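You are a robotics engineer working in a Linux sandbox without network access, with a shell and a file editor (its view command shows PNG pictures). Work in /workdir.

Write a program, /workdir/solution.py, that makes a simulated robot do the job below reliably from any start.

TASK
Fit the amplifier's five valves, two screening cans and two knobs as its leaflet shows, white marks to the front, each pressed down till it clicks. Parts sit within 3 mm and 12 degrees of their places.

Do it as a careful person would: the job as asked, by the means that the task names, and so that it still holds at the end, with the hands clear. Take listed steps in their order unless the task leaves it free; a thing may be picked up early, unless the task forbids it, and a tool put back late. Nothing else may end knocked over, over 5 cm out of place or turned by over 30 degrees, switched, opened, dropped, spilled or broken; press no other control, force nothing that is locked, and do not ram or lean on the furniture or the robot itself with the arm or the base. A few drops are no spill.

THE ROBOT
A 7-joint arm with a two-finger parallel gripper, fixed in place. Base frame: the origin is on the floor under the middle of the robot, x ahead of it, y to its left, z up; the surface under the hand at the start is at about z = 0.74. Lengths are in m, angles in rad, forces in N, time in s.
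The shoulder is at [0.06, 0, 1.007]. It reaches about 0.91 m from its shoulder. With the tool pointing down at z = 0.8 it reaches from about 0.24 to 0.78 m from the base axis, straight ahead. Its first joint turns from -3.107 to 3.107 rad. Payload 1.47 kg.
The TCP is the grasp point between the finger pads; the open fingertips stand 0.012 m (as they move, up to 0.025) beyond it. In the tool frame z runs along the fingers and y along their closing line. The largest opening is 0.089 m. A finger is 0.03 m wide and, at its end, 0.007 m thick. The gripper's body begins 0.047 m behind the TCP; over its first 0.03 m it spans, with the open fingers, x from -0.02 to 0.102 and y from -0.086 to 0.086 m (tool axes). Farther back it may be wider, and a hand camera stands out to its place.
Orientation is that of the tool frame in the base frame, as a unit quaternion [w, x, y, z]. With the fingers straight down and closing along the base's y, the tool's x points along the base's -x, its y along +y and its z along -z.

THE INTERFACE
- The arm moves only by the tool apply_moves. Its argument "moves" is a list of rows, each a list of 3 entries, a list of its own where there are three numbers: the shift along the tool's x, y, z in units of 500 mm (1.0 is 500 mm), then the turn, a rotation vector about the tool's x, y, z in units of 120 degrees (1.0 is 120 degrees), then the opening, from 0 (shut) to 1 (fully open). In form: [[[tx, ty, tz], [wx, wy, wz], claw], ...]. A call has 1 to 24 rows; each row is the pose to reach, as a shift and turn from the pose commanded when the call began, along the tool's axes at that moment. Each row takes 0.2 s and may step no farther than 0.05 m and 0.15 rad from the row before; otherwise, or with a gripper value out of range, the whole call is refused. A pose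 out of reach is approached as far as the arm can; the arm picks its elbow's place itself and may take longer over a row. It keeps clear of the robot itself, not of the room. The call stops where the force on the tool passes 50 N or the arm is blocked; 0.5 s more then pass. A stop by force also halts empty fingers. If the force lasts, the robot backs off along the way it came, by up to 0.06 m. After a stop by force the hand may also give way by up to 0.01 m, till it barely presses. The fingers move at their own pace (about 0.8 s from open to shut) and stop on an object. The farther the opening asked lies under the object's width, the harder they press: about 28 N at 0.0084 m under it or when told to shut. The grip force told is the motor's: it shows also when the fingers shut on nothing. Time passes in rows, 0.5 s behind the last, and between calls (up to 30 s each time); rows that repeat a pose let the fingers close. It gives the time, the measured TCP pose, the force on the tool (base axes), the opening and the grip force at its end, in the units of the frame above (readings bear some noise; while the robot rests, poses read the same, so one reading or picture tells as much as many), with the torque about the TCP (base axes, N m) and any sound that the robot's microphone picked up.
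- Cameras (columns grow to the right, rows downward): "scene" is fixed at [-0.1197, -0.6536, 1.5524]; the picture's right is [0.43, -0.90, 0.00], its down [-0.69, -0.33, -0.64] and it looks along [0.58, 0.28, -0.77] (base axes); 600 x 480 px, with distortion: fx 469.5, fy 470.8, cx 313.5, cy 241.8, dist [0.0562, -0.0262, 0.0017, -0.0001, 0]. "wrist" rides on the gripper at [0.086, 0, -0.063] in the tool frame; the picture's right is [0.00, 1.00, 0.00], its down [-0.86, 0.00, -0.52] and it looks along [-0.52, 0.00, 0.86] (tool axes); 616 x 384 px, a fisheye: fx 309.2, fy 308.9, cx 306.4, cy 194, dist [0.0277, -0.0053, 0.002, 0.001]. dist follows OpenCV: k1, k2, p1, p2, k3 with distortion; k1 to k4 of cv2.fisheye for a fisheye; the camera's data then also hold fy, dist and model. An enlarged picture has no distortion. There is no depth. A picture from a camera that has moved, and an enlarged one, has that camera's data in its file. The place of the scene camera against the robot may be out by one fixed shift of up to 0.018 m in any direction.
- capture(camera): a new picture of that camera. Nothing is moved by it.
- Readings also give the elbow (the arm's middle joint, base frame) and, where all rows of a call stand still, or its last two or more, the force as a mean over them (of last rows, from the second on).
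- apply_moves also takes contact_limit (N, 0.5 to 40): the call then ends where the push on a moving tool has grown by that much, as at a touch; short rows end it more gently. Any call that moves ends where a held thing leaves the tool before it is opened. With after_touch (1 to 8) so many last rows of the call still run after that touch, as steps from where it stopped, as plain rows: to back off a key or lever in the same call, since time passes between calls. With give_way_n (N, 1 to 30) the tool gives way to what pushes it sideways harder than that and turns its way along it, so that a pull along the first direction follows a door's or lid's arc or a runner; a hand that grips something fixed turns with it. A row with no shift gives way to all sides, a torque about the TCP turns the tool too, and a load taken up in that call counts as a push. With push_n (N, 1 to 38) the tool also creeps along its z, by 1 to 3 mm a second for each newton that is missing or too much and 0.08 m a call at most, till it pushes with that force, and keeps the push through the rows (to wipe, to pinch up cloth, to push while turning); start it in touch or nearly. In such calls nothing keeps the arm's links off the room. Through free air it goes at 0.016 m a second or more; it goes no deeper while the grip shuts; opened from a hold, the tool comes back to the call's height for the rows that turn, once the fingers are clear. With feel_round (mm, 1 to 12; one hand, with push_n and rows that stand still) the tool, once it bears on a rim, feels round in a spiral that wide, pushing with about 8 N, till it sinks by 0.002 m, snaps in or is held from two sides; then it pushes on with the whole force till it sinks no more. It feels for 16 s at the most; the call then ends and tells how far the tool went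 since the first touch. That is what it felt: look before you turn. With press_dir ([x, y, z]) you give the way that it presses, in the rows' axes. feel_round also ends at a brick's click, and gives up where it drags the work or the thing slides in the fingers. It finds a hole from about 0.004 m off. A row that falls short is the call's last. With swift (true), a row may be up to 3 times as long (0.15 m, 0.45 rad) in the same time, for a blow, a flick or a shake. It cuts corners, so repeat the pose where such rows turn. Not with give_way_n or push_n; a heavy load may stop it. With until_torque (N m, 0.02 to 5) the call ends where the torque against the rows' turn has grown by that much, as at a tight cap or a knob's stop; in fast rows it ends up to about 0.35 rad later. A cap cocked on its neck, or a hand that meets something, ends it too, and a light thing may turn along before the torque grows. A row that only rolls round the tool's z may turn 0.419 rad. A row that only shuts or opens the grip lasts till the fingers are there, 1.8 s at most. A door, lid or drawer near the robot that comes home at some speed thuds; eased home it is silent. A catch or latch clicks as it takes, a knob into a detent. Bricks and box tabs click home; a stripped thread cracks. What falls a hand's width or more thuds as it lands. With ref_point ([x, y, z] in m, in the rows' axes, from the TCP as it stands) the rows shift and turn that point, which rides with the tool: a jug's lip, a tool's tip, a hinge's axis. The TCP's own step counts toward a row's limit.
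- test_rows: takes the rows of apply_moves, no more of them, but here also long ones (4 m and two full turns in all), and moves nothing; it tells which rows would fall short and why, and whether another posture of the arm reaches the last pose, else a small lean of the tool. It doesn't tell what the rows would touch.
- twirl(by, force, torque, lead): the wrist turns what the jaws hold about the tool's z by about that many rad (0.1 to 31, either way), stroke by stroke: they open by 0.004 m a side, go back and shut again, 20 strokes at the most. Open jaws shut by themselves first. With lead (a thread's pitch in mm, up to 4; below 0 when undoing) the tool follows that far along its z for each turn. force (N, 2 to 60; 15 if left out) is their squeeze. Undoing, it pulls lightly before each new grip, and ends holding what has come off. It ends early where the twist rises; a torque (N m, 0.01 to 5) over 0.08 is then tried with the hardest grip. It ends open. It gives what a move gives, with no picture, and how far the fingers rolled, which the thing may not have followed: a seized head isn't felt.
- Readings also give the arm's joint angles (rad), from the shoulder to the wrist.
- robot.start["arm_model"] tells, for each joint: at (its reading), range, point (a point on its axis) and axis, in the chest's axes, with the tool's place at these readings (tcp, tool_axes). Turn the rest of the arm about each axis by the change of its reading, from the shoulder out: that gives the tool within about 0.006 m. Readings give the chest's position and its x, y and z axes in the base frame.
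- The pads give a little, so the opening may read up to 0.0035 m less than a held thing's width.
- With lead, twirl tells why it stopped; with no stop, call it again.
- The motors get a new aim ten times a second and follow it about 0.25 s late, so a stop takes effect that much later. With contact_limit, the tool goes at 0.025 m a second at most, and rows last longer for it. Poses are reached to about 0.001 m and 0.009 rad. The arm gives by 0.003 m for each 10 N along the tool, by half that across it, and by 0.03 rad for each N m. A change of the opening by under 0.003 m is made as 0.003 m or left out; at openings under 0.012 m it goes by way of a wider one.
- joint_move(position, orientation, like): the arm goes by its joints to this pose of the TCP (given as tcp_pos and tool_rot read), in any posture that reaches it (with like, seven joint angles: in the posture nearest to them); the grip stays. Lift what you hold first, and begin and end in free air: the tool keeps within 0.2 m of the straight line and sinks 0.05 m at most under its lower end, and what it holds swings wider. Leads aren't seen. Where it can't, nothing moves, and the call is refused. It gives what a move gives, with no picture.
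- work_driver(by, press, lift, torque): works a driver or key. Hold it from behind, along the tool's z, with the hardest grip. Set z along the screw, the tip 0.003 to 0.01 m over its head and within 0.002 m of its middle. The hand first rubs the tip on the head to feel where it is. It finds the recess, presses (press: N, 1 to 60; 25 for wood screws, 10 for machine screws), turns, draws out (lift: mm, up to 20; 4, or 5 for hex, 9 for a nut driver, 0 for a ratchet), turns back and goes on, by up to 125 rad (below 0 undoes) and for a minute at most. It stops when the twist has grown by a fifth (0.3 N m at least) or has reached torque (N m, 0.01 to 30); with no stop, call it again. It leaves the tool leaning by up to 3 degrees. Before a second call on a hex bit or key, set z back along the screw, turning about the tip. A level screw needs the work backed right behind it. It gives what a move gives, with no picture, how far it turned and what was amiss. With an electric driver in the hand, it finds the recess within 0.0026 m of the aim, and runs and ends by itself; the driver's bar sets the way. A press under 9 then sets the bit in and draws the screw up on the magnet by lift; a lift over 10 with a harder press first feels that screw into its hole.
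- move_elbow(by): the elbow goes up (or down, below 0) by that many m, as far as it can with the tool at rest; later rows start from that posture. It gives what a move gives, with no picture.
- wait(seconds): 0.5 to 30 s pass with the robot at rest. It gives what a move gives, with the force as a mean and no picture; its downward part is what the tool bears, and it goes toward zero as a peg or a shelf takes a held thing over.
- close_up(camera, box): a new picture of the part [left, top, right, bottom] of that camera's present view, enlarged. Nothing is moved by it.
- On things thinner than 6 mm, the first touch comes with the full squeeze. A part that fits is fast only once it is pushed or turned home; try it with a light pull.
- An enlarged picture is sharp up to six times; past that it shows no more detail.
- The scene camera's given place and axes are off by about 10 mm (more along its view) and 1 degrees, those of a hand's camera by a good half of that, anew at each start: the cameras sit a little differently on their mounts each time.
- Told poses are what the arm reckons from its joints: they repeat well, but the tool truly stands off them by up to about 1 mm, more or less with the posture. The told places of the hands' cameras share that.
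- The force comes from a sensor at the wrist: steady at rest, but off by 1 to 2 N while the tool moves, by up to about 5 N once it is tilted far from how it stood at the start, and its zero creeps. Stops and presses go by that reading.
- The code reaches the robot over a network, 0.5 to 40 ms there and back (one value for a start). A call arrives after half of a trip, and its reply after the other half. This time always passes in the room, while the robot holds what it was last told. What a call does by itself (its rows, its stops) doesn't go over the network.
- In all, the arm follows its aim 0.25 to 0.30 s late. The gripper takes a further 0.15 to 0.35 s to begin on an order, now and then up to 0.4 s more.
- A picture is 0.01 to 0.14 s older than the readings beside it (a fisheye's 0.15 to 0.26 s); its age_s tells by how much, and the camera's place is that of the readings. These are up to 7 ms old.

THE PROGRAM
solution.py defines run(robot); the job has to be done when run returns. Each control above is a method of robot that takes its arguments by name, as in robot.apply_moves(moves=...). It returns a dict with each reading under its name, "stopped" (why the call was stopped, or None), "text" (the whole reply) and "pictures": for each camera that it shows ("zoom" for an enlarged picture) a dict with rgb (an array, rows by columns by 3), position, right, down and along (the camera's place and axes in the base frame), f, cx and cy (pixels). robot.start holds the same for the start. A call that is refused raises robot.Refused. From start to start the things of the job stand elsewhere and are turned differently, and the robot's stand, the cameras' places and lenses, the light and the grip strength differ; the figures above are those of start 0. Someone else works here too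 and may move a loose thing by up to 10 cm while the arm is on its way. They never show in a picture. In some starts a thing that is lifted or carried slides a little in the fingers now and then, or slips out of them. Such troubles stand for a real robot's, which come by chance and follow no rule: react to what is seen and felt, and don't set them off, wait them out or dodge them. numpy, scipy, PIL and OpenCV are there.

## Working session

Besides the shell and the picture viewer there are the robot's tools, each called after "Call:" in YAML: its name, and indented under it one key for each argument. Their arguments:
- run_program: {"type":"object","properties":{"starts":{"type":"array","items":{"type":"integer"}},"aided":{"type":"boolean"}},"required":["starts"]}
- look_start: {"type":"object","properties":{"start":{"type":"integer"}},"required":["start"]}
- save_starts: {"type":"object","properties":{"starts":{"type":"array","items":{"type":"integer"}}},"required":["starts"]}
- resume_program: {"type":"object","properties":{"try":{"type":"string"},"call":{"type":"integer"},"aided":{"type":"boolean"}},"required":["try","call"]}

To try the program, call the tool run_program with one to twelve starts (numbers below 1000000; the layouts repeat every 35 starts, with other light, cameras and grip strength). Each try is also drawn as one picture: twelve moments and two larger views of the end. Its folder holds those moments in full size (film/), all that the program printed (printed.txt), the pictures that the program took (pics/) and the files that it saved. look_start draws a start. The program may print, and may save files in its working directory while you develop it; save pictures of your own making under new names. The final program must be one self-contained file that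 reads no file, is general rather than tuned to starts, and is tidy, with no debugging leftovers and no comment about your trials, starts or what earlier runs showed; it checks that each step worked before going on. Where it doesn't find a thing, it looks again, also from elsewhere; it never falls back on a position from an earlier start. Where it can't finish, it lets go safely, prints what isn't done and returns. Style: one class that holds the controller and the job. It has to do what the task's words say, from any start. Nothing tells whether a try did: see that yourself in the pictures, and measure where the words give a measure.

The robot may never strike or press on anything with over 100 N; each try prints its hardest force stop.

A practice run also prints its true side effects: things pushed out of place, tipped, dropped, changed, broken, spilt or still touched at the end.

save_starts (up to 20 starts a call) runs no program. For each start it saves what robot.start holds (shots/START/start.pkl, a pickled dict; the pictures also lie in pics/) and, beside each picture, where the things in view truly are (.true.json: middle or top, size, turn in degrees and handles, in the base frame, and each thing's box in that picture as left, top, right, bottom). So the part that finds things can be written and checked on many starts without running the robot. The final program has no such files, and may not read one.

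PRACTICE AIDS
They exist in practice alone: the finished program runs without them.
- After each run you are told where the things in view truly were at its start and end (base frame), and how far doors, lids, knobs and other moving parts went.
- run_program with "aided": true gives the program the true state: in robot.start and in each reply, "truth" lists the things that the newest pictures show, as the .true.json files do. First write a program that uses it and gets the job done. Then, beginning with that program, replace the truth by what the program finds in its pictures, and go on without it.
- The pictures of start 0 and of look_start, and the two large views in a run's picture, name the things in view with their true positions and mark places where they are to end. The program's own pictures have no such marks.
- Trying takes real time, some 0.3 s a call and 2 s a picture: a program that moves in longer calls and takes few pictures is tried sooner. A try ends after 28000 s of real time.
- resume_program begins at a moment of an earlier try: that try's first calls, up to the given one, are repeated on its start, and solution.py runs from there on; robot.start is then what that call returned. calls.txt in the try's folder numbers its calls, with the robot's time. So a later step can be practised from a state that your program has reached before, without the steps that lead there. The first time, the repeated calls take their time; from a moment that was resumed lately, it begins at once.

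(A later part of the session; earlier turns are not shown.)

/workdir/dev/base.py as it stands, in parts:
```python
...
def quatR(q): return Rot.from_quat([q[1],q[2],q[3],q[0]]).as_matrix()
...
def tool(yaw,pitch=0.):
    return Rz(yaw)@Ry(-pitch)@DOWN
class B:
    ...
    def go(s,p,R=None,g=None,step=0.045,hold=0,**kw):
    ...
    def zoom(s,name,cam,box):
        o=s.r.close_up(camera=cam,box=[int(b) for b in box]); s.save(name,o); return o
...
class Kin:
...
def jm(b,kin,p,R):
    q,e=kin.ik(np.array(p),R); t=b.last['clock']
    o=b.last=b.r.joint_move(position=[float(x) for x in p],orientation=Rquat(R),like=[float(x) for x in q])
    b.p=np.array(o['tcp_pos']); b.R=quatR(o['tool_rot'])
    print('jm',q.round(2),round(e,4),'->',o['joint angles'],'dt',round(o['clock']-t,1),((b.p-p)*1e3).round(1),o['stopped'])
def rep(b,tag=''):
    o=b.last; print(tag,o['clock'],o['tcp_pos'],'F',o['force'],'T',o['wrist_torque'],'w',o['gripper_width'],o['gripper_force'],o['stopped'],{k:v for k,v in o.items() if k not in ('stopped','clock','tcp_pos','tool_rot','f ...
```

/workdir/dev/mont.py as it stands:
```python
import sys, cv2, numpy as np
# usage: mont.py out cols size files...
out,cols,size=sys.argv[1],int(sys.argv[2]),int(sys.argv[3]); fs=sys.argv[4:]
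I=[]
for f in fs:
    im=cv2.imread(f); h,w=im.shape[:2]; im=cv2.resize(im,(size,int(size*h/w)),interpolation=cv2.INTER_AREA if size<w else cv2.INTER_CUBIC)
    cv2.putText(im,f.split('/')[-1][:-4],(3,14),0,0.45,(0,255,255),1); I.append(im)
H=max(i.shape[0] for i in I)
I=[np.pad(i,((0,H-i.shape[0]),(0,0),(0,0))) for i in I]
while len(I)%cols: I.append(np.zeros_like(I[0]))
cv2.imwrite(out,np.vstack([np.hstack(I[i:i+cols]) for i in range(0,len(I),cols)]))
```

Call:
run_program:
  starts: [1]
  aided: true

```text
start 1: the program ran to its end; ended at 151 s after 135 calls; force stops 0; side effects: none; picture: runs/009_start1/film.png
truly, at the start (base frame, m): brown based valve middle [0.667, 0.104, 0.798], turned -69.0 degrees; black based valve middle [0.592, 0.103, 0.796], turned -39.0 degrees; black based valve middle [0.629, -0.347, 0.796], turned -137.0 degrees; red valve middle [0.554, -0.351, 0.784], turned -52.0 degrees; red valve middle [0.517, 0.102, 0.784], turned -124.0 degrees; screening can middle [0.614, 0.202, 0.76], turned 38.0 degrees; screening can middle [0.664, -0.467, 0.76], turned 151.0 degrees; pointer knob middle [0.517, 0.215, 0.749], turned 129.0 degrees; pointer knob middle [0.409, -0.422, 0.749], turned -42.0 degrees; short valve rack middle [0.592, -0.349, 0.751], turned -87.0 degrees; amplifier chassis middle [0.6, -0.12, 0.792], turned -90.0 degrees; amplifier leaflet middle [0.834, -0.122, 0.873], turned -92.0 degrees
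truly, at the end (base frame, m): brown based valve middle [0.656, -0.12, 0.839], turned -90.0 degrees; black based valve middle [0.588, -0.08, 0.836], turned -90.0 degrees; black based valve middle [0.629, -0.347, 0.796], turned -137.0 degrees; red valve middle [0.554, -0.351, 0.784], turned -52.0 degrees; red valve middle [0.588, 0.0, 0.824], turned -90.0 degrees; screening can middle [0.614, 0.202, 0.76], turned 38.0 degrees; screening can middle [0.664, -0.467, 0.76], turned 151.0 degrees; pointer knob middle [0.517, 0.215, 0.749], turned 129.0 degrees; pointer knob middle [0.409, -0.422, 0.749], turned -42.0 degrees; amplifier chassis middle [0.6, -0.12, 0.792], turned -90.0 degrees; long valve rack middle [0.592, 0.103, 0.751], turned -89.0 degrees; amplifier leaflet middle [0.834, -0.122, 0.873], turned -92.0 degrees; short valve rack middle [0.592, -0.349, 0.751], turned -87.0 degrees
e {}
  dz 10.7 125.4 [0.5879, 0.0005, 0.8657] F [-0.6, -0.2, 0.3] T [0.01, -0.06, 0.0] w 0.0264 28.2 None {}
  dz 9.3 126.4 [0.5878, 0.0004, 0.8643] F [-0.5, 0.0, 0.3] T [0.01, -0.06, 0.0] w 0.0264 27.9 None {}
  dz 8.3 127.3 [0.5879, 0.0003, 0.8633] F [-0.3, 0.2, 0.3] T [-0.03, -0.04, 0.02] w 0.0264 27.6 None {}
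  dz 7.3 128.2 [0.5878, 0.0004, 0.8623] F [-0.3, -0.2, 0.2] T [0.03, -0.05, 0.0] w 0.0264 27.8 None {}
  dz 6.2 129.2 [0.5878, 0.0004, 0.8612] F [-0.3, -0.2, -0.1] T [0.04, -0.01, 0.0] w 0.0264 28.5 None {}
  dz 6.3 130.1 [0.5878, 0.0004, 0.8613] F [-0.3, -0.2, -0.1] T [0.04, -0.02, 0.0] w 0.0264 27.8 None {}
  dz 5.1 131.0 [0.5879, 0.0003, 0.8601] F [-0.2, 0.2, 0.0] T [-0.02, -0.03, 0.01] w 0.0264 28.1 None {}
  dz 3.6 132.0 [0.5879, 0.0004, 0.8586] F [0.0, 0.1, 0.4] T [-0.01, 0.01, 0.0] w 0.0264 27.9 None {}
  dz 2.6 132.9 [0.588, 0.0001, 0.8576] F [0.6, 0.0, 0.6] T [-0.05, 0.0, 0.0] w 0.0264 27.9 None {}
  dz 1.7 133.8 [0.588, 0.0001, 0.8567] F [0.2, 0.3, 0.1] T [-0.06, -0.01, 0.01] w 0.0264 27.5 None {}
  dz 1.2 134.8 [0.5882, 0.0001, 0.8562] F [-0.1, 0.5, 1.5] T [-0.06, -0.02, 0.01] w 0.0264 27.6 None {}
  dz 1.2 135.7 [0.5883, 0.0001, 0.8562] F [-0.3, 0.4, 2.7] T [-0.05, -0.01, 0.01] w 0.0264 28.2 None {}
  dz 1.1 136.6 [0.5884, -0.0, 0.8561] F [-0.7, 0.4, 4.2] T [-0.03, -0.02, 0.01] w 0.0264 27.8 None {}
  dz 1.0 137.6 [0.5884, -0.0001, 0.856] F [-0.3, 0.7, 5.5] T [-0.03, -0.04, 0.01] w 0.0264 28.0 None {}
  dz 1.0 138.5 [0.5886, 0.0001, 0.856] F [-2.1, -0.4, 7.5] T [-0.06, 0.06, 0.01] w 0.0264 27.7 None {}
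  dz 1.0 139.4 [0.5885, -0.0001, 0.856] F [-2.3, 0.7, 9.0] T [-0.02, 0.05, 0.01] w 0.0264 27.3 None {}
  dz 1.0 140.3 [0.5885, -0.0, 0.856] F [-2.2, -0.1, 10.4] T [-0.06, 0.06, 0.01] w 0.0264 27.9 None {}
  dz 0.9 141.3 [0.5885, -0.0001, 0.8559] F [-3.8, 0.7, 12.4] T [-0.01, 0.13, 0.01] w 0.0264 27.5 None {}
  dz 0.9 142.2 [0.5885, -0.0, 0.8559] F [-4.1, -0.2, 13.8] T [-0.05, 0.14, 0.01] w 0.0264 27.7 None {}
  dz 0.9 143.1 [0.5886, -0.0001, 0.8559] F [-5.6, 0.7, 15.9] T [-0.01, 0.22, 0.01] w 0.0264 27.9 None {}
  dz 0.9 144.1 [0.5886, -0.0, 0.8559] F [-5.9, -0.2, 17.3] T [-0.05, 0.24, 0.01] w 0.0264 27.3 None {}
  dz 0.8 145.0 [0.5887, -0.0001, 0.8558] F [-7.3, 0.7, 19.4] T [-0.02, 0.33, 0.01] w 0.0264 27.6 None {}
  dz 0.8 145.9 [0.5887, -0.0, 0.8558] F [-7.6, -0.1, 20.8] T [-0.06, 0.35, 0.01] w 0.0264 27.4 None {}
  dz -0.3 146.9 [0.5881, -0.0001, 0.8547] F [-11.1, -0.8, 22.7] T [0.03, 0.17, 0.01] w 0.0264 28.2 None {'heard': 'snap'}
```

```bash
cd /workdir; grep -v "^  dz" runs/009_start1/printed.txt | cut -c1-200; grep "^  dz" runs/009_start1/printed.txt | awk '{print $2,$8,$9,$10,$(NF)}' | head -62 | paste -sd'|' ; python3 dev/mont.py view/a.png 4 420 runs/009_start1/{bro,bla,red}{0,1,2,3}_zoom.png
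```

```text
jm [0.17 0.52 0.   1.38 0.   1.24 2.68] 0.0 -> [0.161, 0.527, 0.014, 1.372, -0.009, 1.25, 2.69] dt 1.5 [ 0.1  1.2 -0.8] None
down 5.8 [0.6672, 0.1039, 0.8539] F [-0.2, 0.1, 0.3] T [-0.02, -0.01, 0.0] w 0.0459 0.1 None {}
grip 7.7 [0.6674, 0.1039, 0.854] F [0.0, 0.0, 0.3] T [-0.01, -0.01, 0.0] w 0.0314 27.9 None {'mean force': [-0.09, 0.12, 0.31]}
lift 9.5 [0.6671, 0.1039, 0.9037] F [0.0, 0.4, -0.7] T [-0.05, 0.01, 0.0] w 0.0314 27.4 None {}
jm [-0.2   0.48  0.    1.31  0.    1.36  2.68] 0.0 -> [-0.173, 0.473, -0.037, 1.311, 0.017, 1.358, 2.67] dt 1.1 [-0.5 -0.1  0.2] None
hover 14.4 [0.6561, -0.1203, 0.9139] F [-0.4, 0.2, -0.1] T [-0.03, -0.05, -0.01] w 0.0314 28.1 None {'mean force': [-0.42, 0.21, -0.22]}
jm [0.19 0.25 0.   1.77 0.   1.12 2.18] 0.0001 -> [0.188, 0.255, 0.007, 1.77, -0.009, 1.121, 2.183] dt 1.3 [0.  0.4 0. ] None
down 52.0 [0.5919, 0.1033, 0.8349] F [-0.2, 0.2, 0.5] T [-0.04, -0.02, 0.0] w 0.0502 0.1 None {}
grip 53.9 [0.5918, 0.1033, 0.8349] F [-0.4, 0.1, 0.6] T [-0.03, -0.01, 0.02] w 0.029 28.0 None {'mean force': [-0.33, 0.12, 0.48]}
lift 55.7 [0.5913, 0.1028, 0.8852] F [-0.2, 0.3, 0.0] T [-0.05, -0.02, 0.0] w 0.029 28.1 None {}
jm [-0.15  0.2   0.    1.7   0.    1.24  2.73] 0.0001 -> [-0.138, 0.197, -0.016, 1.702, 0.005, 1.243, 2.724] dt 1.4 [ 0.2 -0.4 -0.2] None
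hover 61.0 [0.5879, -0.0796, 0.8949] F [0.0, 0.3, 0.0] T [-0.05, 0.02, 0.0] w 0.029 28.0 None {'mean force': [-0.07, 0.27, -0.15]}
jm [ 0.22  0.01  0.    2.08  0.    1.05 -2.59] 0.0 -> [-0.017, 0.016, 0.239, 2.073, -0.009, 1.054, -2.587] dt 6.7 [0.2 0.4 0.4] None
down 104.5 [0.5174, 0.102, 0.8149] F [-0.2, 0.1, 0.2] T [-0.01, -0.01, 0.01] w 0.0459 0.2 None {}
grip 106.4 [0.5174, 0.102, 0.8148] F [-0.2, 0.0, 0.3] T [0.01, -0.02, 0.01] w 0.0264 28.0 None {'mean force': [-0.2, -0.03, 0.3]}
lift 108.2 [0.5171, 0.1019, 0.8651] F [-0.3, 0.1, -0.2] T [0.0, -0.03, 0.0] w 0.0264 27.4 None {}
jm [0.   0.18 0.   1.73 0.   1.24 2.88] 0.0 -> [0.052, 0.176, -0.059, 1.731, 0.012, 1.234, 2.871] dt 6.9 [-0.1 -0.6 -0.3] None
hover 118.9 [0.5872, 0.0007, 0.8757] F [-0.1, -0.1, 0.3] T [0.03, 0.0, 0.0] w 0.0264 28.0 None {'mean force': [-0.04, 0.04, 0.23]}
17.7 [-0.1, 0.4, -0.1] {}|15.4 [-0.3, 0.1, 0.3] {}|13.4 [-0.4, 0.4, -0.3] {}|13.2 [-0.3, 0.3, -0.2] {}|11.8 [-0.2, 0.0, -0.1] {}|10.5 [-0.6, 0.2, -0.1] {}|9.3 [-0.5, 0.0, 0.0] {}|8.2 [-0.4, 0.1, 0.1] {}|8.4 [-0.5, 0.0, 0.1] {}|6.9 [-0.4, 0.2, 0.0] {}|5.8 [-0.6, 0.1, 0.1] {}|4.6 [-0.4, 0.2, 0.1] {}|3.0 [-0.5, 0.2, -0.2] {}|2.9 [-0.5, 0.2, -0.2] {}|1.7 [-0.5, 0.4, -0.1] {}|1.5 [-0.4, 0.5, 1.7] {}|1.5 [-1.0, 0.6, 3.8] {}|1.5 [-1.1, 0.7, 3.8] {}|1.5 [-1.8, 0.7, 5.2] {}|1.4 [-1.3, 1.0, 7.5] {}|1.4 [-1.5, 1.0, 7.7] {}|1.4 [-2.4, 0.9, 10.3] {}|1.4 [-2.3, 0.7, 10.2] {}|1.3 [-3.2, 0.4, 13.0] {}|1.3 [-3.1, 0.5, 12.8] {}|1.2 [-3.7, 1.0, 14.3] {}|1.2 [-3.4, 0.7, 15.1] {}|1.2 [-3.6, 1.5, 16.4] {}|1.1 [-3.4, 1.2, 17.4] {}|0.9 [-3.5, 1.9, 18.3] {}|17.5 [-0.4, 0.1, 0.3] {}|16.2 [-0.2, 0.2, -0.1] {}|13.8 [-0.5, 0.4, 0.1] {}|12.6 [-0.6, 0.0, -0.2] {}|11.7 [-0.2, -0.1, 0.1] {}|10.5 [-0.1, 0.0, -0.1] {}|10.6 [-0.1, 0.0, -0.1] {}|9.1 [-0.4, -0.3, -0.2] {}|8.0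 [-0.4, -0.1, 0.0] {}|6.7 [-0.4, 0.3, 0.4] {}|5.6 [-0.6, 0.2, 0.3] {}|4.4 [-0.2, 0.0, 0.1] {}|4.6 [-0.3, 0.2, 0.1] {}|3.0 [-0.2, 0.1, 0.3] {}|1.8 [-0.1, 0.1, 0.2] {}|1.4 [-0.1, 0.2, 1.5] {}|1.4 [-0.3, 0.2, 3.0] {}|1.4 [-0.7, 0.2, 4.7] {}|1.3 [-1.4, 0.2, 6.4] {}|1.2 [-1.3, 0.7, 7.4] {}|1.2 [-3.1, 0.5, 9.5] {}|1.2 [-2.9, 1.0, 10.7] {}|1.2 [-3.3, 1.0, 12.1] {}|1.1 [-4.1, 0.9, 14.1] {}|1.1 [-4.9, 1.1, 15.7] {}|1.1 [-5.4, 1.2, 17.3] {}|1.1 [-5.6, 1.3, 18.5] {}|0.9 [-5.7, 1.5, 19.6] {}|0.0 [-11.3, 1.5, 21.6] 'snap'}|0.0 [-12.1, 1.7, 23.3] {}|18.0 [-0.4, 0.2, 0.0] {}|16.7 [-0.5, 0.2, 0.1] {}
```

View /workdir/view/a.png

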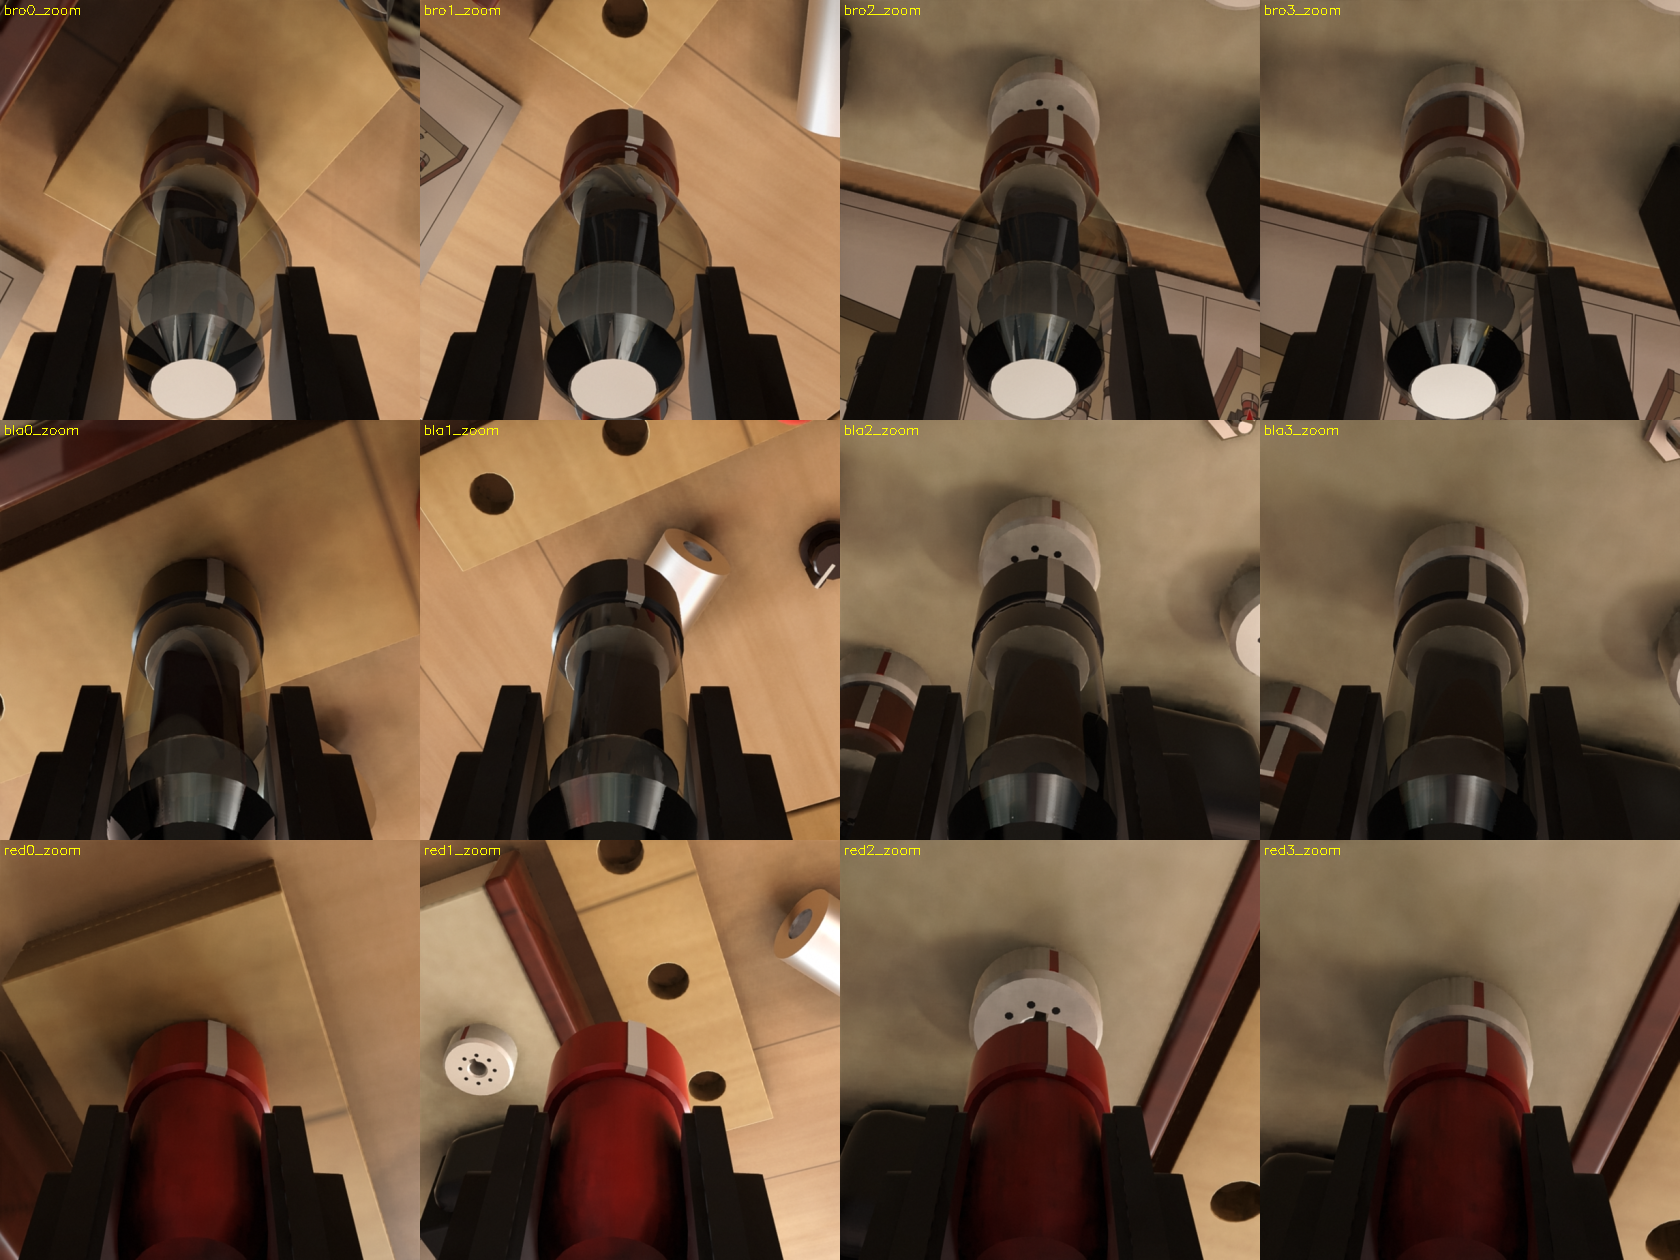

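```bash
cd /workdir; cat >> dev/base.py <<'E'
def press(b,zs,step=0.003,fmax=40):
    for k in range(25):
        d=b.R.T@[0,0,-step]
        b.last=o=b.r.apply_moves(moves=[[list(d/0.5),[0,0,0],0]]); print(f'[{(o["tcp_pos"][2]-zs)*1000:.1f} {o["force"]} {o.get("heard","")}{o["stopped"] or ""}]',end=' ')
        if abs(o['force'][2])>fmax or 'heard' in o or o['stopped']: break
    print(); b.p=np.array(o['tcp_pos']); b.R=quatR(o['tool_rot']); return 'heard' in o
def truth(robot,name):
    import json
    return [t for t in robot.start['truth'] if t['name'].startswith(name)]
E
cat dev/base.py > solution.py; cat >> solution.py <<'E'
def run(robot):
    b=B(robot); kin=Kin(robot.start)
    L=lambda n: sorted(truth(robot,n),key=lambda t:-t['centre'][1])
    red,can,kn,bro=L('red'),L('scr'),L('poi'),L('bro')
    t=bro[0]; P=t['centre'][:2]; R=tool(np.radians(t['yaw']+90+15))
    jm(b,kin,[*P,0.92],R)
    for z in (0.864,0.860,0.856,0.852,0.846,0.840,0.826):
        b.go(b.p,g=0.7,hold=3); b.go([*P,z],R,hold=2); b.go(b.p,g=0,hold=3); print(z,b.last['gripper_width'],b.last['force'])
    b.go([*P,1.0],R)
    def put(n,S,zs,w,off,trials):
        jm(b,kin,[*S,1.0],tool(off))
        for dx,dy,da in trials:
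            R=tool(off+np.radians(da)); Q=np.array(S)+[dx*1e-3,dy*1e-3]
            b.go([*Q,zs+0.03],R,hold=2); b.go([*Q,zs+0.02],R,hold=2)
            if (dx,dy,da)==trials[0]: b.zoom(n+'2','wrist',[220,110,392,300])
            print(n,dx,dy,da,end=' ')
            b.go([*Q,zs-0.004],R,step=0.003,contact_limit=4); print(f'touch {(b.p[2]-zs)*1000:.1f}',b.last['force'],b.last['stopped'])
            if b.p[2]-zs<0.003 or (dx,dy,da)==trials[-1]: break
        press(b,zs)
        b.zoom(n+'3','wrist',[220,110,392,300])
        b.go(b.p,g=(w+0.016)/0.089,hold=3); b.go([*S,1.0],R)
    def get(n,t,zg,w,off):
        P=t['centre'][:2]; R=tool(np.radians(t['yaw']+90)+off)
        jm(b,kin,[*P,0.97],R)
        b.go([*P,zg+0.05],R,g=(w+0.02)/0.089,hold=2); b.go([*P,zg],R,contact_limit=8)
        b.go(b.p,g=0,hold=3); rep(b,'grip')
        b.go([*P,0.97],R); b.zoom(n+'1','wrist',[220,110,392,300])
    off=np.radians(15)
    put('bro',[0.656,-0.02],0.866,0.042,off,[(0,0,25),(0,0,15),(0,0,10),(0,0,6),(0,0,0)])
    get('red',red[0],0.815,0.027,-off); put('red',[0.588,0.1],0.855,0.027,-off,[(0,4,0),(0,3,0),(0,2,0),(0,1.4,0),(0,0,0)])
    get('can',can[0],0.815,0.041,-off); put('can',[0.588,0.1],0.859,0.041,-off,[(0,3,0),(0,2,0),(0,1.4,0),(0,0.7,0),(0,0,0)])
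    get('kno',kn[0],0.769,0.024,-off); put('kno',[0.534,0.06],0.816,0.024,-off,[(0,3,0),(0,2,0),(0,1.4,0),(0,0.7,0),(0,0,0)])
    get('knp',kn[1],0.769,0.024,off); put('knp',[0.534,-0.10],0.816,0.024,off,[(0,0,25),(0,0,15),(0,0,10),(0,0,6),(0,0,0)])
E
```

```text
(no output)
```

Call:
run_program:
  starts: [2]
  aided: true

```text
start 2: the program ran to its end; ended at 262 s after 201 calls; force stops 0; side effects: none; picture: runs/010_start2/film.png
truly, at the start (base frame, m): brown based valve middle [0.662, 0.226, 0.798], turned -62.0 degrees; black based valve middle [0.588, 0.216, 0.796], turned -32.0 degrees; black based valve middle [0.6, -0.257, 0.796], turned -133.0 degrees; red valve middle [0.525, -0.266, 0.784], turned -48.0 degrees; red valve middle [0.513, 0.206, 0.784], turned -117.0 degrees; screening can middle [0.629, 0.316, 0.78], turned -92.0 degrees; screening can middle [0.703, -0.328, 0.78], turned -97.0 degrees; pointer knob middle [0.445, 0.331, 0.749], turned 168.0 degrees; pointer knob middle [0.628, -0.388, 0.749], turned -53.0 degrees; amplifier chassis middle [0.6, -0.02, 0.792], turned -90.0 degrees; long valve rack middle [0.588, 0.216, 0.751], turned -82.0 degrees
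truly, at the end (base frame, m): brown based valve middle [0.656, -0.02, 0.839], turned -80.0 degrees; black based valve middle [0.588, 0.216, 0.796], turned -32.0 degrees; black based valve middle [0.6, -0.257, 0.796], turned -133.0 degrees; red valve middle [0.525, -0.266, 0.784], turned -48.0 degrees; red valve middle [0.617, 0.055, 0.801], turned -179.0 degrees; screening can middle [0.716, 0.179, 0.76], turned 95.0 degrees; screening can middle [0.703, -0.328, 0.78], turned -97.0 degrees; pointer knob middle [0.545, 0.058, 0.804], turned -89.0 degrees; pointer knob middle [0.57, -0.089, 0.801], turned -55.0 degrees; amplifier chassis middle [0.6, -0.02, 0.792], turned -90.0 degrees; short valve rack middle [0.563, -0.262, 0.751], turned -83.0 degrees; amplifier leaflet middle [0.855, 0.075, 0.873], turned -89.0 degrees; long valve rack middle [0.588, 0.216, 0.751], turned -82.0 degrees
ouch 14.1 [0.1, 0.1, 0.3] stopped in row 5: the force on the tool changed by as much as was asked; the commanded pose now lies on the row's line, as far along as the tool got
kno 0 1.4 0 touch 14.0 [-0.2, 0.1, 0.4] stopped in row 5: the force on the tool changed by as much as was asked; the commanded pose now lies on the row's line, as far along as the tool got
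kno 0 0.7 0 touch 14.2 [0.2, 0.1, 0.2] stopped in row 5: the force on the tool changed by as much as was asked; the commanded pose now lies on the row's line, as far along as the tool got
kno 0 0 0 touch 14.1 [-0.1, 0.1, 0.3] stopped in row 5: the force on the tool changed by as much as was asked; the commanded pose now lies on the row's line, as far along as the tool got
[14.1 [-2.2, -0.2, 5.7] ] [14.0 [-3.7, -0.4, 10.9] ] [13.8 [-5.6, -0.6, 15.7] ] [13.6 [-7.4, -0.8, 20.9] ] [13.6 [-7.9, -0.7, 24.3] ] [13.5 [-10.6, -1.1, 29.9] ] [13.4 [-13.6, -1.4, 35.7] ] [13.4 [-16.5, -1.8, 41.7] ] 
jm [-0.6   0.98  0.    0.55  0.    1.61  1.64] 0.0 -> [-0.586, 0.986, -0.04, 0.541, 0.035, 1.616, 1.628] dt 5.6 [0.  0.4 0.3] None
grip 228.6 [0.6286, -0.388, 0.7689] F [0.2, -0.1, 0.1] T [0.01, 0.02, 0.0] w 0.0231 27.5 None {'mean force': [0.21, -0.08, 0.0]}
jm [-0.21  0.03  0.    1.91  0.    1.2   2.67] 0.0 -> [-0.218, 0.03, 0.014, 1.911, -0.005, 1.203, 2.676] dt 2.3 [-0.1  0.6 -0.3] None
knp 0 0 25 touch 14.1 [0.0, 0.1, 0.7] stopped in row 5: the force on the tool changed by as much as was asked; the commanded pose now lies on the row's line, as far along as the tool got
knp 0 0 15 touch 13.9 [-0.1, -0.2, 0.3] stopped in row 5: the force on the tool changed by as much as was asked; the commanded pose now lies on the row's line, as far along as the tool got
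knp 0 0 10 touch 13.9 [0.1, 0.1, 0.2] stopped in row 5: the force on the tool changed by as much as was asked; the commanded pose now lies on the row's line, as far along as the tool got
knp 0 0 6 touch 14.2 [-0.2, -0.1, 0.6] stopped in row 5: the force on the tool changed by as much as was asked; the commanded pose now lies on the row's line, as far along as the tool got
knp 0 0 0 touch 13.9 [0.1, 0.0, 0.2] stopped in row 4: the force on the tool changed by as much as was asked; the commanded pose now lies on the row's line, as far along as the tool got
[13.9 [-1.4, 1.5, 5.5] ] [13.9 [-2.7, 1.4, 10.5] ] [13.8 [-5.0, 1.7, 16.0] ] [13.5 [-7.6, 2.2, 21.7] ] [13.4 [-9.4, 2.6, 26.9] ] [13.4 [-11.1, 2.6, 30.6] ] [13.3 [-13.8, 3.3, 36.4] ] [13.3 [-15.8, 4.6, 41.8] ]
```

```bash
cd /workdir; sed 's/stopped in row.*tool got//' runs/010_start2/printed.txt | grep -v ^jm | head -36 | cut -c1-420; python3 dev/mont.py view/a.png 4 380 runs/010_start2/{bro2,bro3,red2,red3,can1,can2,kno1,kno2}_zoom.png
```

```text
0.864 0.0257 [0.0, 0.2, 0.2]
0.86 0.0277 [-0.2, 0.2, 0.4]
0.856 0.0297 [-0.2, -0.1, 0.1]
0.852 0.0323 [0.1, 0.0, 0.2]
0.846 0.0356 [0.1, 0.0, 0.1]
0.84 0.0383 [-0.1, 0.2, 0.2]
0.826 0.0403 [-0.1, 0.1, 0.0]
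bro 0 0 25 touch 8.7 [0.5, 0.4, 0.2] 
bro 0 0 15 touch 8.1 [0.0, 0.6, 0.5] 
bro 0 0 10 touch 1.1 [-0.2, 0.0, 0.7] 
[1.0 [-0.5, -0.4, 4.3] ] [0.9 [-3.7, -0.3, 9.1] ] [0.8 [-4.0, 0.0, 12.7] ] [0.4 [-6.1, 0.6, 17.3] ] [0.0 [-7.7, 0.4, 20.1] snap] 
grip 79.8 [0.5129, 0.2062, 0.815] F [0.0, 0.1, 0.3] T [-0.02, 0.0, 0.01] w 0.0264 28.2 None {'mean force': [-0.04, 0.09, 0.26]}
red 0 4 0 touch 13.5 [-0.1, -0.2, 0.7] 
red 0 3 0 touch 13.5 [-0.3, 0.0, 0.8] 
red 0 2 0 touch 13.9 [0.0, -0.1, 0.8] 
red 0 1.4 0 touch 14.1 [0.1, 0.0, 0.4] 
red 0 0 0 touch 14.1 [-0.1, -0.2, 0.6] 
[14.0 [-0.6, 0.3, 4.6] ] [14.0 [-1.4, -0.4, 9.0] ] [13.9 [-2.0, -0.4, 13.1] ] [13.8 [-2.4, -0.4, 17.1] ] [14.2 [-3.4, -1.4, 21.4] ] [13.9 [-3.1, -1.1, 24.9] ] [13.6 [-2.2, -1.6, 28.2] ] [13.1 [-0.9, -2.3, 30.3] ] [12.4 [1.3, -2.8, 32.1] ] [11.7 [3.3, -3.5, 34.6] ] [10.2 [5.8, -4.0, 35.3] ] [-1.6 [-3.0, -3.8, 28.1] ] [-1.6 [-5.2, -4.0, 33.5] ] [-1.6 [-6.2, -4.6, 38.0] ] [-1.5 [-4.1, -5.4, 40.8] ] 
grip 127.3 [0.629, 0.3157, 0.8155] F [0.2, 0.0, 0.3] T [-0.03, 0.02, 0.0] w 0.0403 28.0 None {'mean force': [0.06, -0.02, 0.38]}
can 0 3 0 touch 18.8 [0.0, 0.0, 0.6] 
can 0 2 0 touch 18.5 [-0.1, 0.1, 0.4] 
can 0 1.4 0 touch 18.7 [-0.2, -0.1, 0.6] 
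can 0 0.7 0 touch 18.3 [0.0, 0.0, 0.3] 
can 0 0 0 touch 18.2 [0.0, 0.1, 0.3] 
[18.1 [-1.9, -0.2, 4.9] ] [18.1 [-3.9, -0.3, 9.6] ] [17.9 [-3.7, -0.3, 13.1] ] [17.7 [-4.1, 0.6, 15.9] ] [17.1 [-4.7, 0.4, 19.4] ] [15.1 [-3.3, 0.2, 20.4] ] [13.3 [-3.3, -0.2, 21.2] ] [9.2 [-3.3, -0.2, 21.1] ] [3.7 [-2.0, 0.2, 17.8] ] [3.7 [-2.3, 0.5, 20.8] ] [0.7 [-1.6, 0.7, 20.3] ] [-3.7 [-1.6, 0.9, 18.0] ] [-4.3 [-3.3, 0.4, 22.2] ] [-10.8 [-1.1, 1.1, 17.1] ] [-10.8 [-3.6, 0.6, 22.4] ] [-16.2 [-0.1, 0.3, 18.5] ] [-
grip 181.7 [0.4442, 0.3313, 0.7692] F [0.2, 0.3, -0.1] T [-0.04, 0.02, -0.01] w 0.0231 27.1 None {'mean force': [0.14, 0.25, -0.07]}
kno 0 3 0 touch 14.1 [0.2, 0.1, 0.2] 
kno 0 2 0 touch 14.1 [0.1, 0.1, 0.3] 
kno 0 1.4 0 touch 14.0 [-0.2, 0.1, 0.4] 
kno 0 0.7 0 touch 14.2 [0.2, 0.1, 0.2] 
kno 0 0 0 touch 14.1 [-0.1, 0.1, 0.3] 
[14.1 [-2.2, -0.2, 5.7] ] [14.0 [-3.7, -0.4, 10.9] ] [13.8 [-5.6, -0.6, 15.7] ] [13.6 [-7.4, -0.8, 20.9] ] [13.6 [-7.9, -0.7, 24.3] ] [13.5 [-10.6, -1.1, 29.9] ] [13.4 [-13.6, -1.4, 35.7] ] [13.4 [-16.5, -1.8, 41.7] ] 
grip 228.6 [0.6286, -0.388, 0.7689] F [0.2, -0.1, 0.1] T [0.01, 0.02, 0.0] w 0.0231 27.5 None {'mean force': [0.21, -0.08, 0.0]}
knp 0 0 25 touch 14.1 [0.0, 0.1, 0.7] 
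knp 0 0 15 touch 13.9 [-0.1, -0.2, 0.3] 
knp 0 0 10 touch 13.9 [0.1, 0.1, 0.2] 
```

View /workdir/view/a.png

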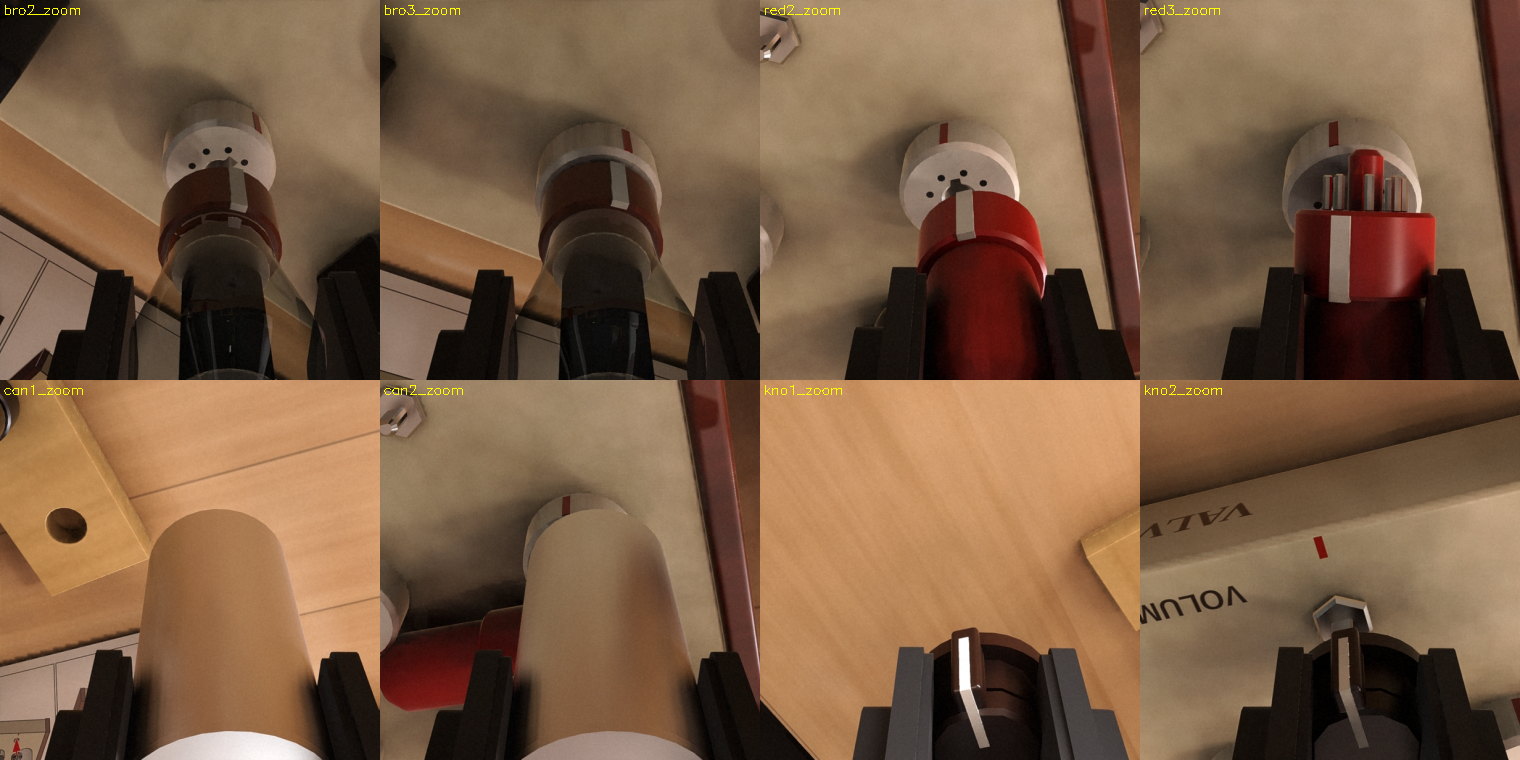

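```bash
cd /workdir; cat > dev/p1_geom.py <<'E'
"""Fits the valves, screening cans and knobs of the valve amplifier, in the leaflet's order.

The hand camera is calibrated on the pin holes of the sockets.  Parts are found and measured by
fitting the outlines of bodies of revolution to enlarged pictures.  Every part is measured again
in the fingers, in one picture with its seat, and is then pressed down till it clicks.

Frames are 4 x 4 matrices in the base frame.  A part's frame has its origin in the middle of its
underside, z along its axis and x toward its white mark.  The chassis frame has its origin at the
height of the socket tops, x toward the front and z up.
"""
from itertools import product
from types import SimpleNamespace as Record

import cv2
import numpy as np
from scipy.optimize import least_squares
from scipy.spatial.transform import Rotation

MM = 0.001
DEG = np.pi / 180
UP = np.array([0.0, 0.0, 1.0])

# The amplifier, in the chassis frame.
TABLE, PLATE, RACK_TOP = -62 * MM, -18 * MM, -40 * MM
SOCKETS = MM * np.array([[-56, 0, 0], [12, -40, 0], [12, 40, 0], [12, -120, 0], [12, 120, 0]])
SHAFTS = MM * np.array([[66, -80, -15], [66, 80, -15]])
PIN_RING = 8.75 * MM * np.array([[np.cos(a), np.sin(a), 0] for a in np.arange(22.5, 360, 45) * DEG])

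# The hand, in the tool frame.
MAX_OPENING = 0.089
CAMERA_PLACE = np.array([0.086, 0.0, -0.063])
CAMERA_AXES = np.array([[0, 1, 0], [-0.855, 0, -0.518], [-0.518, 0, 0.855]]).T


def unit(v):
    return v / np.maximum(np.linalg.norm(v, axis=-1, keepdims=True), 1e-9)


def frame(origin=(0, 0, 0), turn=(0, 0, 0)):
    """A frame from its origin and a rotation vector or matrix."""
    pose = np.eye(4)
    pose[:3, :3] = turn if np.ndim(turn) == 2 else Rotation.from_rotvec(turn).as_matrix()
    pose[:3, 3] = origin
    return pose


def spun(angle):
    return frame(turn=(0, 0, angle))


def shifted(pose, shift):
    return frame(shift) @ pose


def carry(pose, points):
    """Points given in a frame, expressed in that frame's parent."""
    return np.asarray(points) @ pose[:3, :3].T + pose[:3, 3]


def inverse(pose):
    return frame(-pose[:3, :3].T @ pose[:3, 3], pose[:3, :3].T)


def rotation_vector(pose):
    return Rotation.from_matrix(pose[:3, :3]).as_rotvec()


def wrap(angle):
    return (angle + np.pi) % (2 * np.pi) - np.pi


def heading(v):
    return np.arctan2(v[1], v[0])


def level(angle):
    """The level unit vector (or vectors) of a heading."""
    return np.stack([np.cos(angle), np.sin(angle), np.zeros_like(angle)], -1)


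def hand_frame(spin, lean):
    """The tool pointing down -z, its camera toward the heading `spin` and lowered by `lean`."""
    return spun(spin) @ frame(turn=(0, lean, 0)) @ frame(turn=(np.pi, 0, 0))


# ---------------------------------------------------------------- pictures

def project(view, points):
    local = (points - view.pose[:3, 3]) @ view.pose[:3, :3]
    return view.centre + view.f * local[..., :2] / np.maximum(local[..., 2:], 1e-3)


def sample(image, pixels):
    """The image's values at the pixels (..., 2); zero outside it."""
    flat = np.ascontiguousarray(pixels, np.float32).reshape(-1, 2)
    padded = np.pad(flat, ((0, -len(flat) % 1024), (0, 0))).reshape(-1, 1024, 2)
    values = cv2.remap(image, padded, None, cv2.INTER_LINEAR)
    return values.reshape(-1, *image.shape[2:])[:len(flat)].reshape(*pixels.shape[:-1], *image.shape[2:])


def grid(half, step):
    ticks = step * np.arange(-round(half / step), round(half / step) + 1)
    x, y = np.meshgrid(ticks, ticks)
    return np.stack([x, y, np.zeros_like(x)], -1)


def socket_pattern(view, table_z):
    """The best match of the five sockets in a picture: (score, chassis frame)."""
    step = 2 * MM
    plane = grid(0.8, step) + [0.5, 0, table_z - TABLE]
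    blue = sample(view.rgb[..., 2].copy(), project(view, plane))
    radius = np.linalg.norm(grid(24 * MM, step), axis=-1)
    disc = np.select([radius < 5 * MM, radius < 17 * MM], [0.1, 1.0], 0.4).astype(np.float32)
    match = cv2.matchTemplate(np.log(blue + 10), cv2.GaussianBlur(disc, (0, 0), 0.8), cv2.TM_CCOEFF_NORMED)
    match = np.pad(np.nan_to_num(match), len(disc) // 2) * (blue > 0)
    widened = cv2.dilate(match, np.ones((5, 5)))
    rows, cols = np.nonzero((match == widened) & (match > 0.3))
    best = (0.0, None)
    for yaw in np.arange(0, 360, 1.5) * DEG:
        offsets = carry(spun(yaw), SOCKETS - SOCKETS[0])[:, :2] / step
        scores = sample(widened, np.stack([cols, rows], -1)[:, None] + offsets).mean(1) if len(rows) else [0]
        k = np.argmax(scores)
        if scores[k] > best[0]:
            best = (scores[k], frame(plane[rows[k], cols[k]], (0, 0, yaw)) @ frame(-SOCKETS[0]))
    return best


def pin_holes(view, socket, reach):
    """The pixels of a socket's eight pin holes, sought within `reach` of its frame, or None."""
    step = 0.2 * MM
    face = grid(12 * MM, step)
    pattern = np.where(np.linalg.norm(face, axis=-1) < 4 * MM, 0.3, 1.0).astype(np.float32)
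    for pin in PIN_RING:
        pattern[np.linalg.norm(face - pin, axis=-1) < 1.1 * MM] = 0
    gray = view.rgb.mean(2)
    patch = sample(gray, project(view, carry(socket, grid(12 * MM + reach, step))))
    match = cv2.matchTemplate(patch, cv2.GaussianBlur(pattern, (0, 0), 1.5), cv2.TM_CCOEFF_NORMED)
    _, score, _, corner = cv2.minMaxLoc(match)
    if score < 0.6:
        return None
    pins = PIN_RING + np.r_[(np.array(corner) - len(match) // 2) * step, 0]
    window = grid(2 * MM, step).reshape(-1, 3)
    radius = np.linalg.norm(window, axis=1)
    for _ in range(4):
        values = sample(gray, project(view, carry(socket, pins[:, None] + window)))
        white = np.median(values[:, (radius > 1.6 * MM) & (radius < 2 * MM)], axis=1, keepdims=True)
        darkness = np.clip(0.88 - values / (white + 1), 0, None) * (radius < 1.8 * MM)
        if darkness.max(1).min() < 0.08:
            return None
        pins = pins + darkness @ window / darkness.sum(1, keepdims=True)
    return project(view, carry(socket, pins))
E
cat > dev/util.py <<'E'
import sys, json, glob, pickle, os
sys.path.insert(0,'/workdir/dev')
import numpy as np, cv2
from types import SimpleNamespace as Record
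np.set_printoptions(suppress=True,precision=2,linewidth=160)
def mkview(c,rgb=None):
    pose=np.eye(4); pose[:3,:3]=np.array([c['right'],c['down'],c['along']]).T; pose[:3,3]=c['position']
    u,_,v=np.linalg.svd(pose[:3,:3]); pose[:3,:3]=u@v
    rgb=c['rgb'] if rgb is None else rgb
    f=c['f']; cen=np.array([c['cx'],c['cy']])
    if c.get('model')=='radial':
        K=np.array([[f,0,cen[0]],[0,c['fy'],cen[1]],[0,0,1]]); K2=K.copy(); K2[1,1]=f
        rgb=cv2.undistort(rgb,K,np.array(c['dist'],float),None,K2)
    return Record(rgb=rgb.astype(np.float32),pose=pose,f=f,centre=cen)
E
cat > dev/t1.py <<'E'
from util import *; from p1_geom import *
import time
for s in range(35):
    d=pickle.load(open(f'shots/{s}/start.pkl','rb')); v=mkview(d['pictures']['scene']); t=time.time()
    sc,C=socket_pattern(v,0.74)
    ch=[t for c in('scene','wrist') for t in json.load(open(f'shots/{s}/pics/000_{c}.true.json'))['things'] if 'chassis' in t['name']]
    print(s,round(float(sc),2),(C[:3,3]*1000).round(),round(heading(C[:3,0])/DEG), ((C[:2,3]-ch[0]['centre'][:2])*1e3).round() if ch else '',end=' | ')
print(time.time()-t)
E
python3 dev/t1.py
```

```text
0 0.78 [ 458. -434.  802.] 135 [-23.   4.] | 1 0.87 [ 598. -125.  802.] 178 [-2. -5.] | 2 0.76 [578. -68. 802.] 180 [-22. -48.] | 3 0.73 [ 604. -114.  802.] 180 [4. 6.] | 4 0.75 [704. -51. 802.] -178 [ 4. 19.] | 5 0.75 [586.   7. 802.] 178 [ 36. -23.] | 6 0.77 [618. -76. 802.] 180  | 7 0.75 [588. -14. 802.] 180  | 8 0.71 [ 630. -152.  802.] 180 [ 30. -32.] | 9 0.73 [606.  76. 802.] 180 [ 6. -4.] | 10 0.76 [642. -63. 802.] 178  | 11 0.74 [586.   9. 802.] -177 [-14. -21.] | 12 0.72 [ 656. -100.  802.] 180 [ 6. 20.] | 13 0.73 [ 588. -150.  802.] 180 [-12.  20.] | 14 0.75 [596. -64. 802.] 180  | 15 0.81 [586. -10. 802.] 180 [-14.  10.] |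 16 0.74 [ 598. -100.  802.] 180 [-2. 20.] | 17 0.77 [ 596. -159.  802.] 178 [-4. 11.] | 18 0.81 [622. -14. 802.] 180 [22.  6.] | 19 0.79 [542. -72. 802.] 180 [-8. -2.] | 20 0.77 [558. -79. 802.] 178 [ 8. -9.] | 21 0.79 [ 578. -173.  802.] 178 [-22.  -3.] | 22 0.78 [638. -84. 802.] 180 [38. 36.] | 23 0.74 [ 676. -148.  802.] 180 [26. 22.] | 24 0.75 [ 604. -182.  802.] 180 [  4. -12.] | 25 0.79 [616. -53. 802.] -178  | 26 0.74 [624. 250. 802.] 180  | 27 0.76 [594. -71. 802.] 178 [-6. -1.] | 28 0.75 [680. -32. 802.] 180 [ 30. -12.] | 29 0.73 [548.  -3. 802.] 178 [-2. 17.] | 30 0.79 [616.  -6. 802.] 180  | 31 0.84 [648. -10. 802.] 180 [-2. 10.] | 32 0.66 [570. -91. 802.] 178 [ 20. -21.] | 33 0.82 [614. -14. 802.] 180 [14.  6.] | 34 0.87 [592.  -1. 802.] 178 [-8. 19.] | 0.060395240783691406
```

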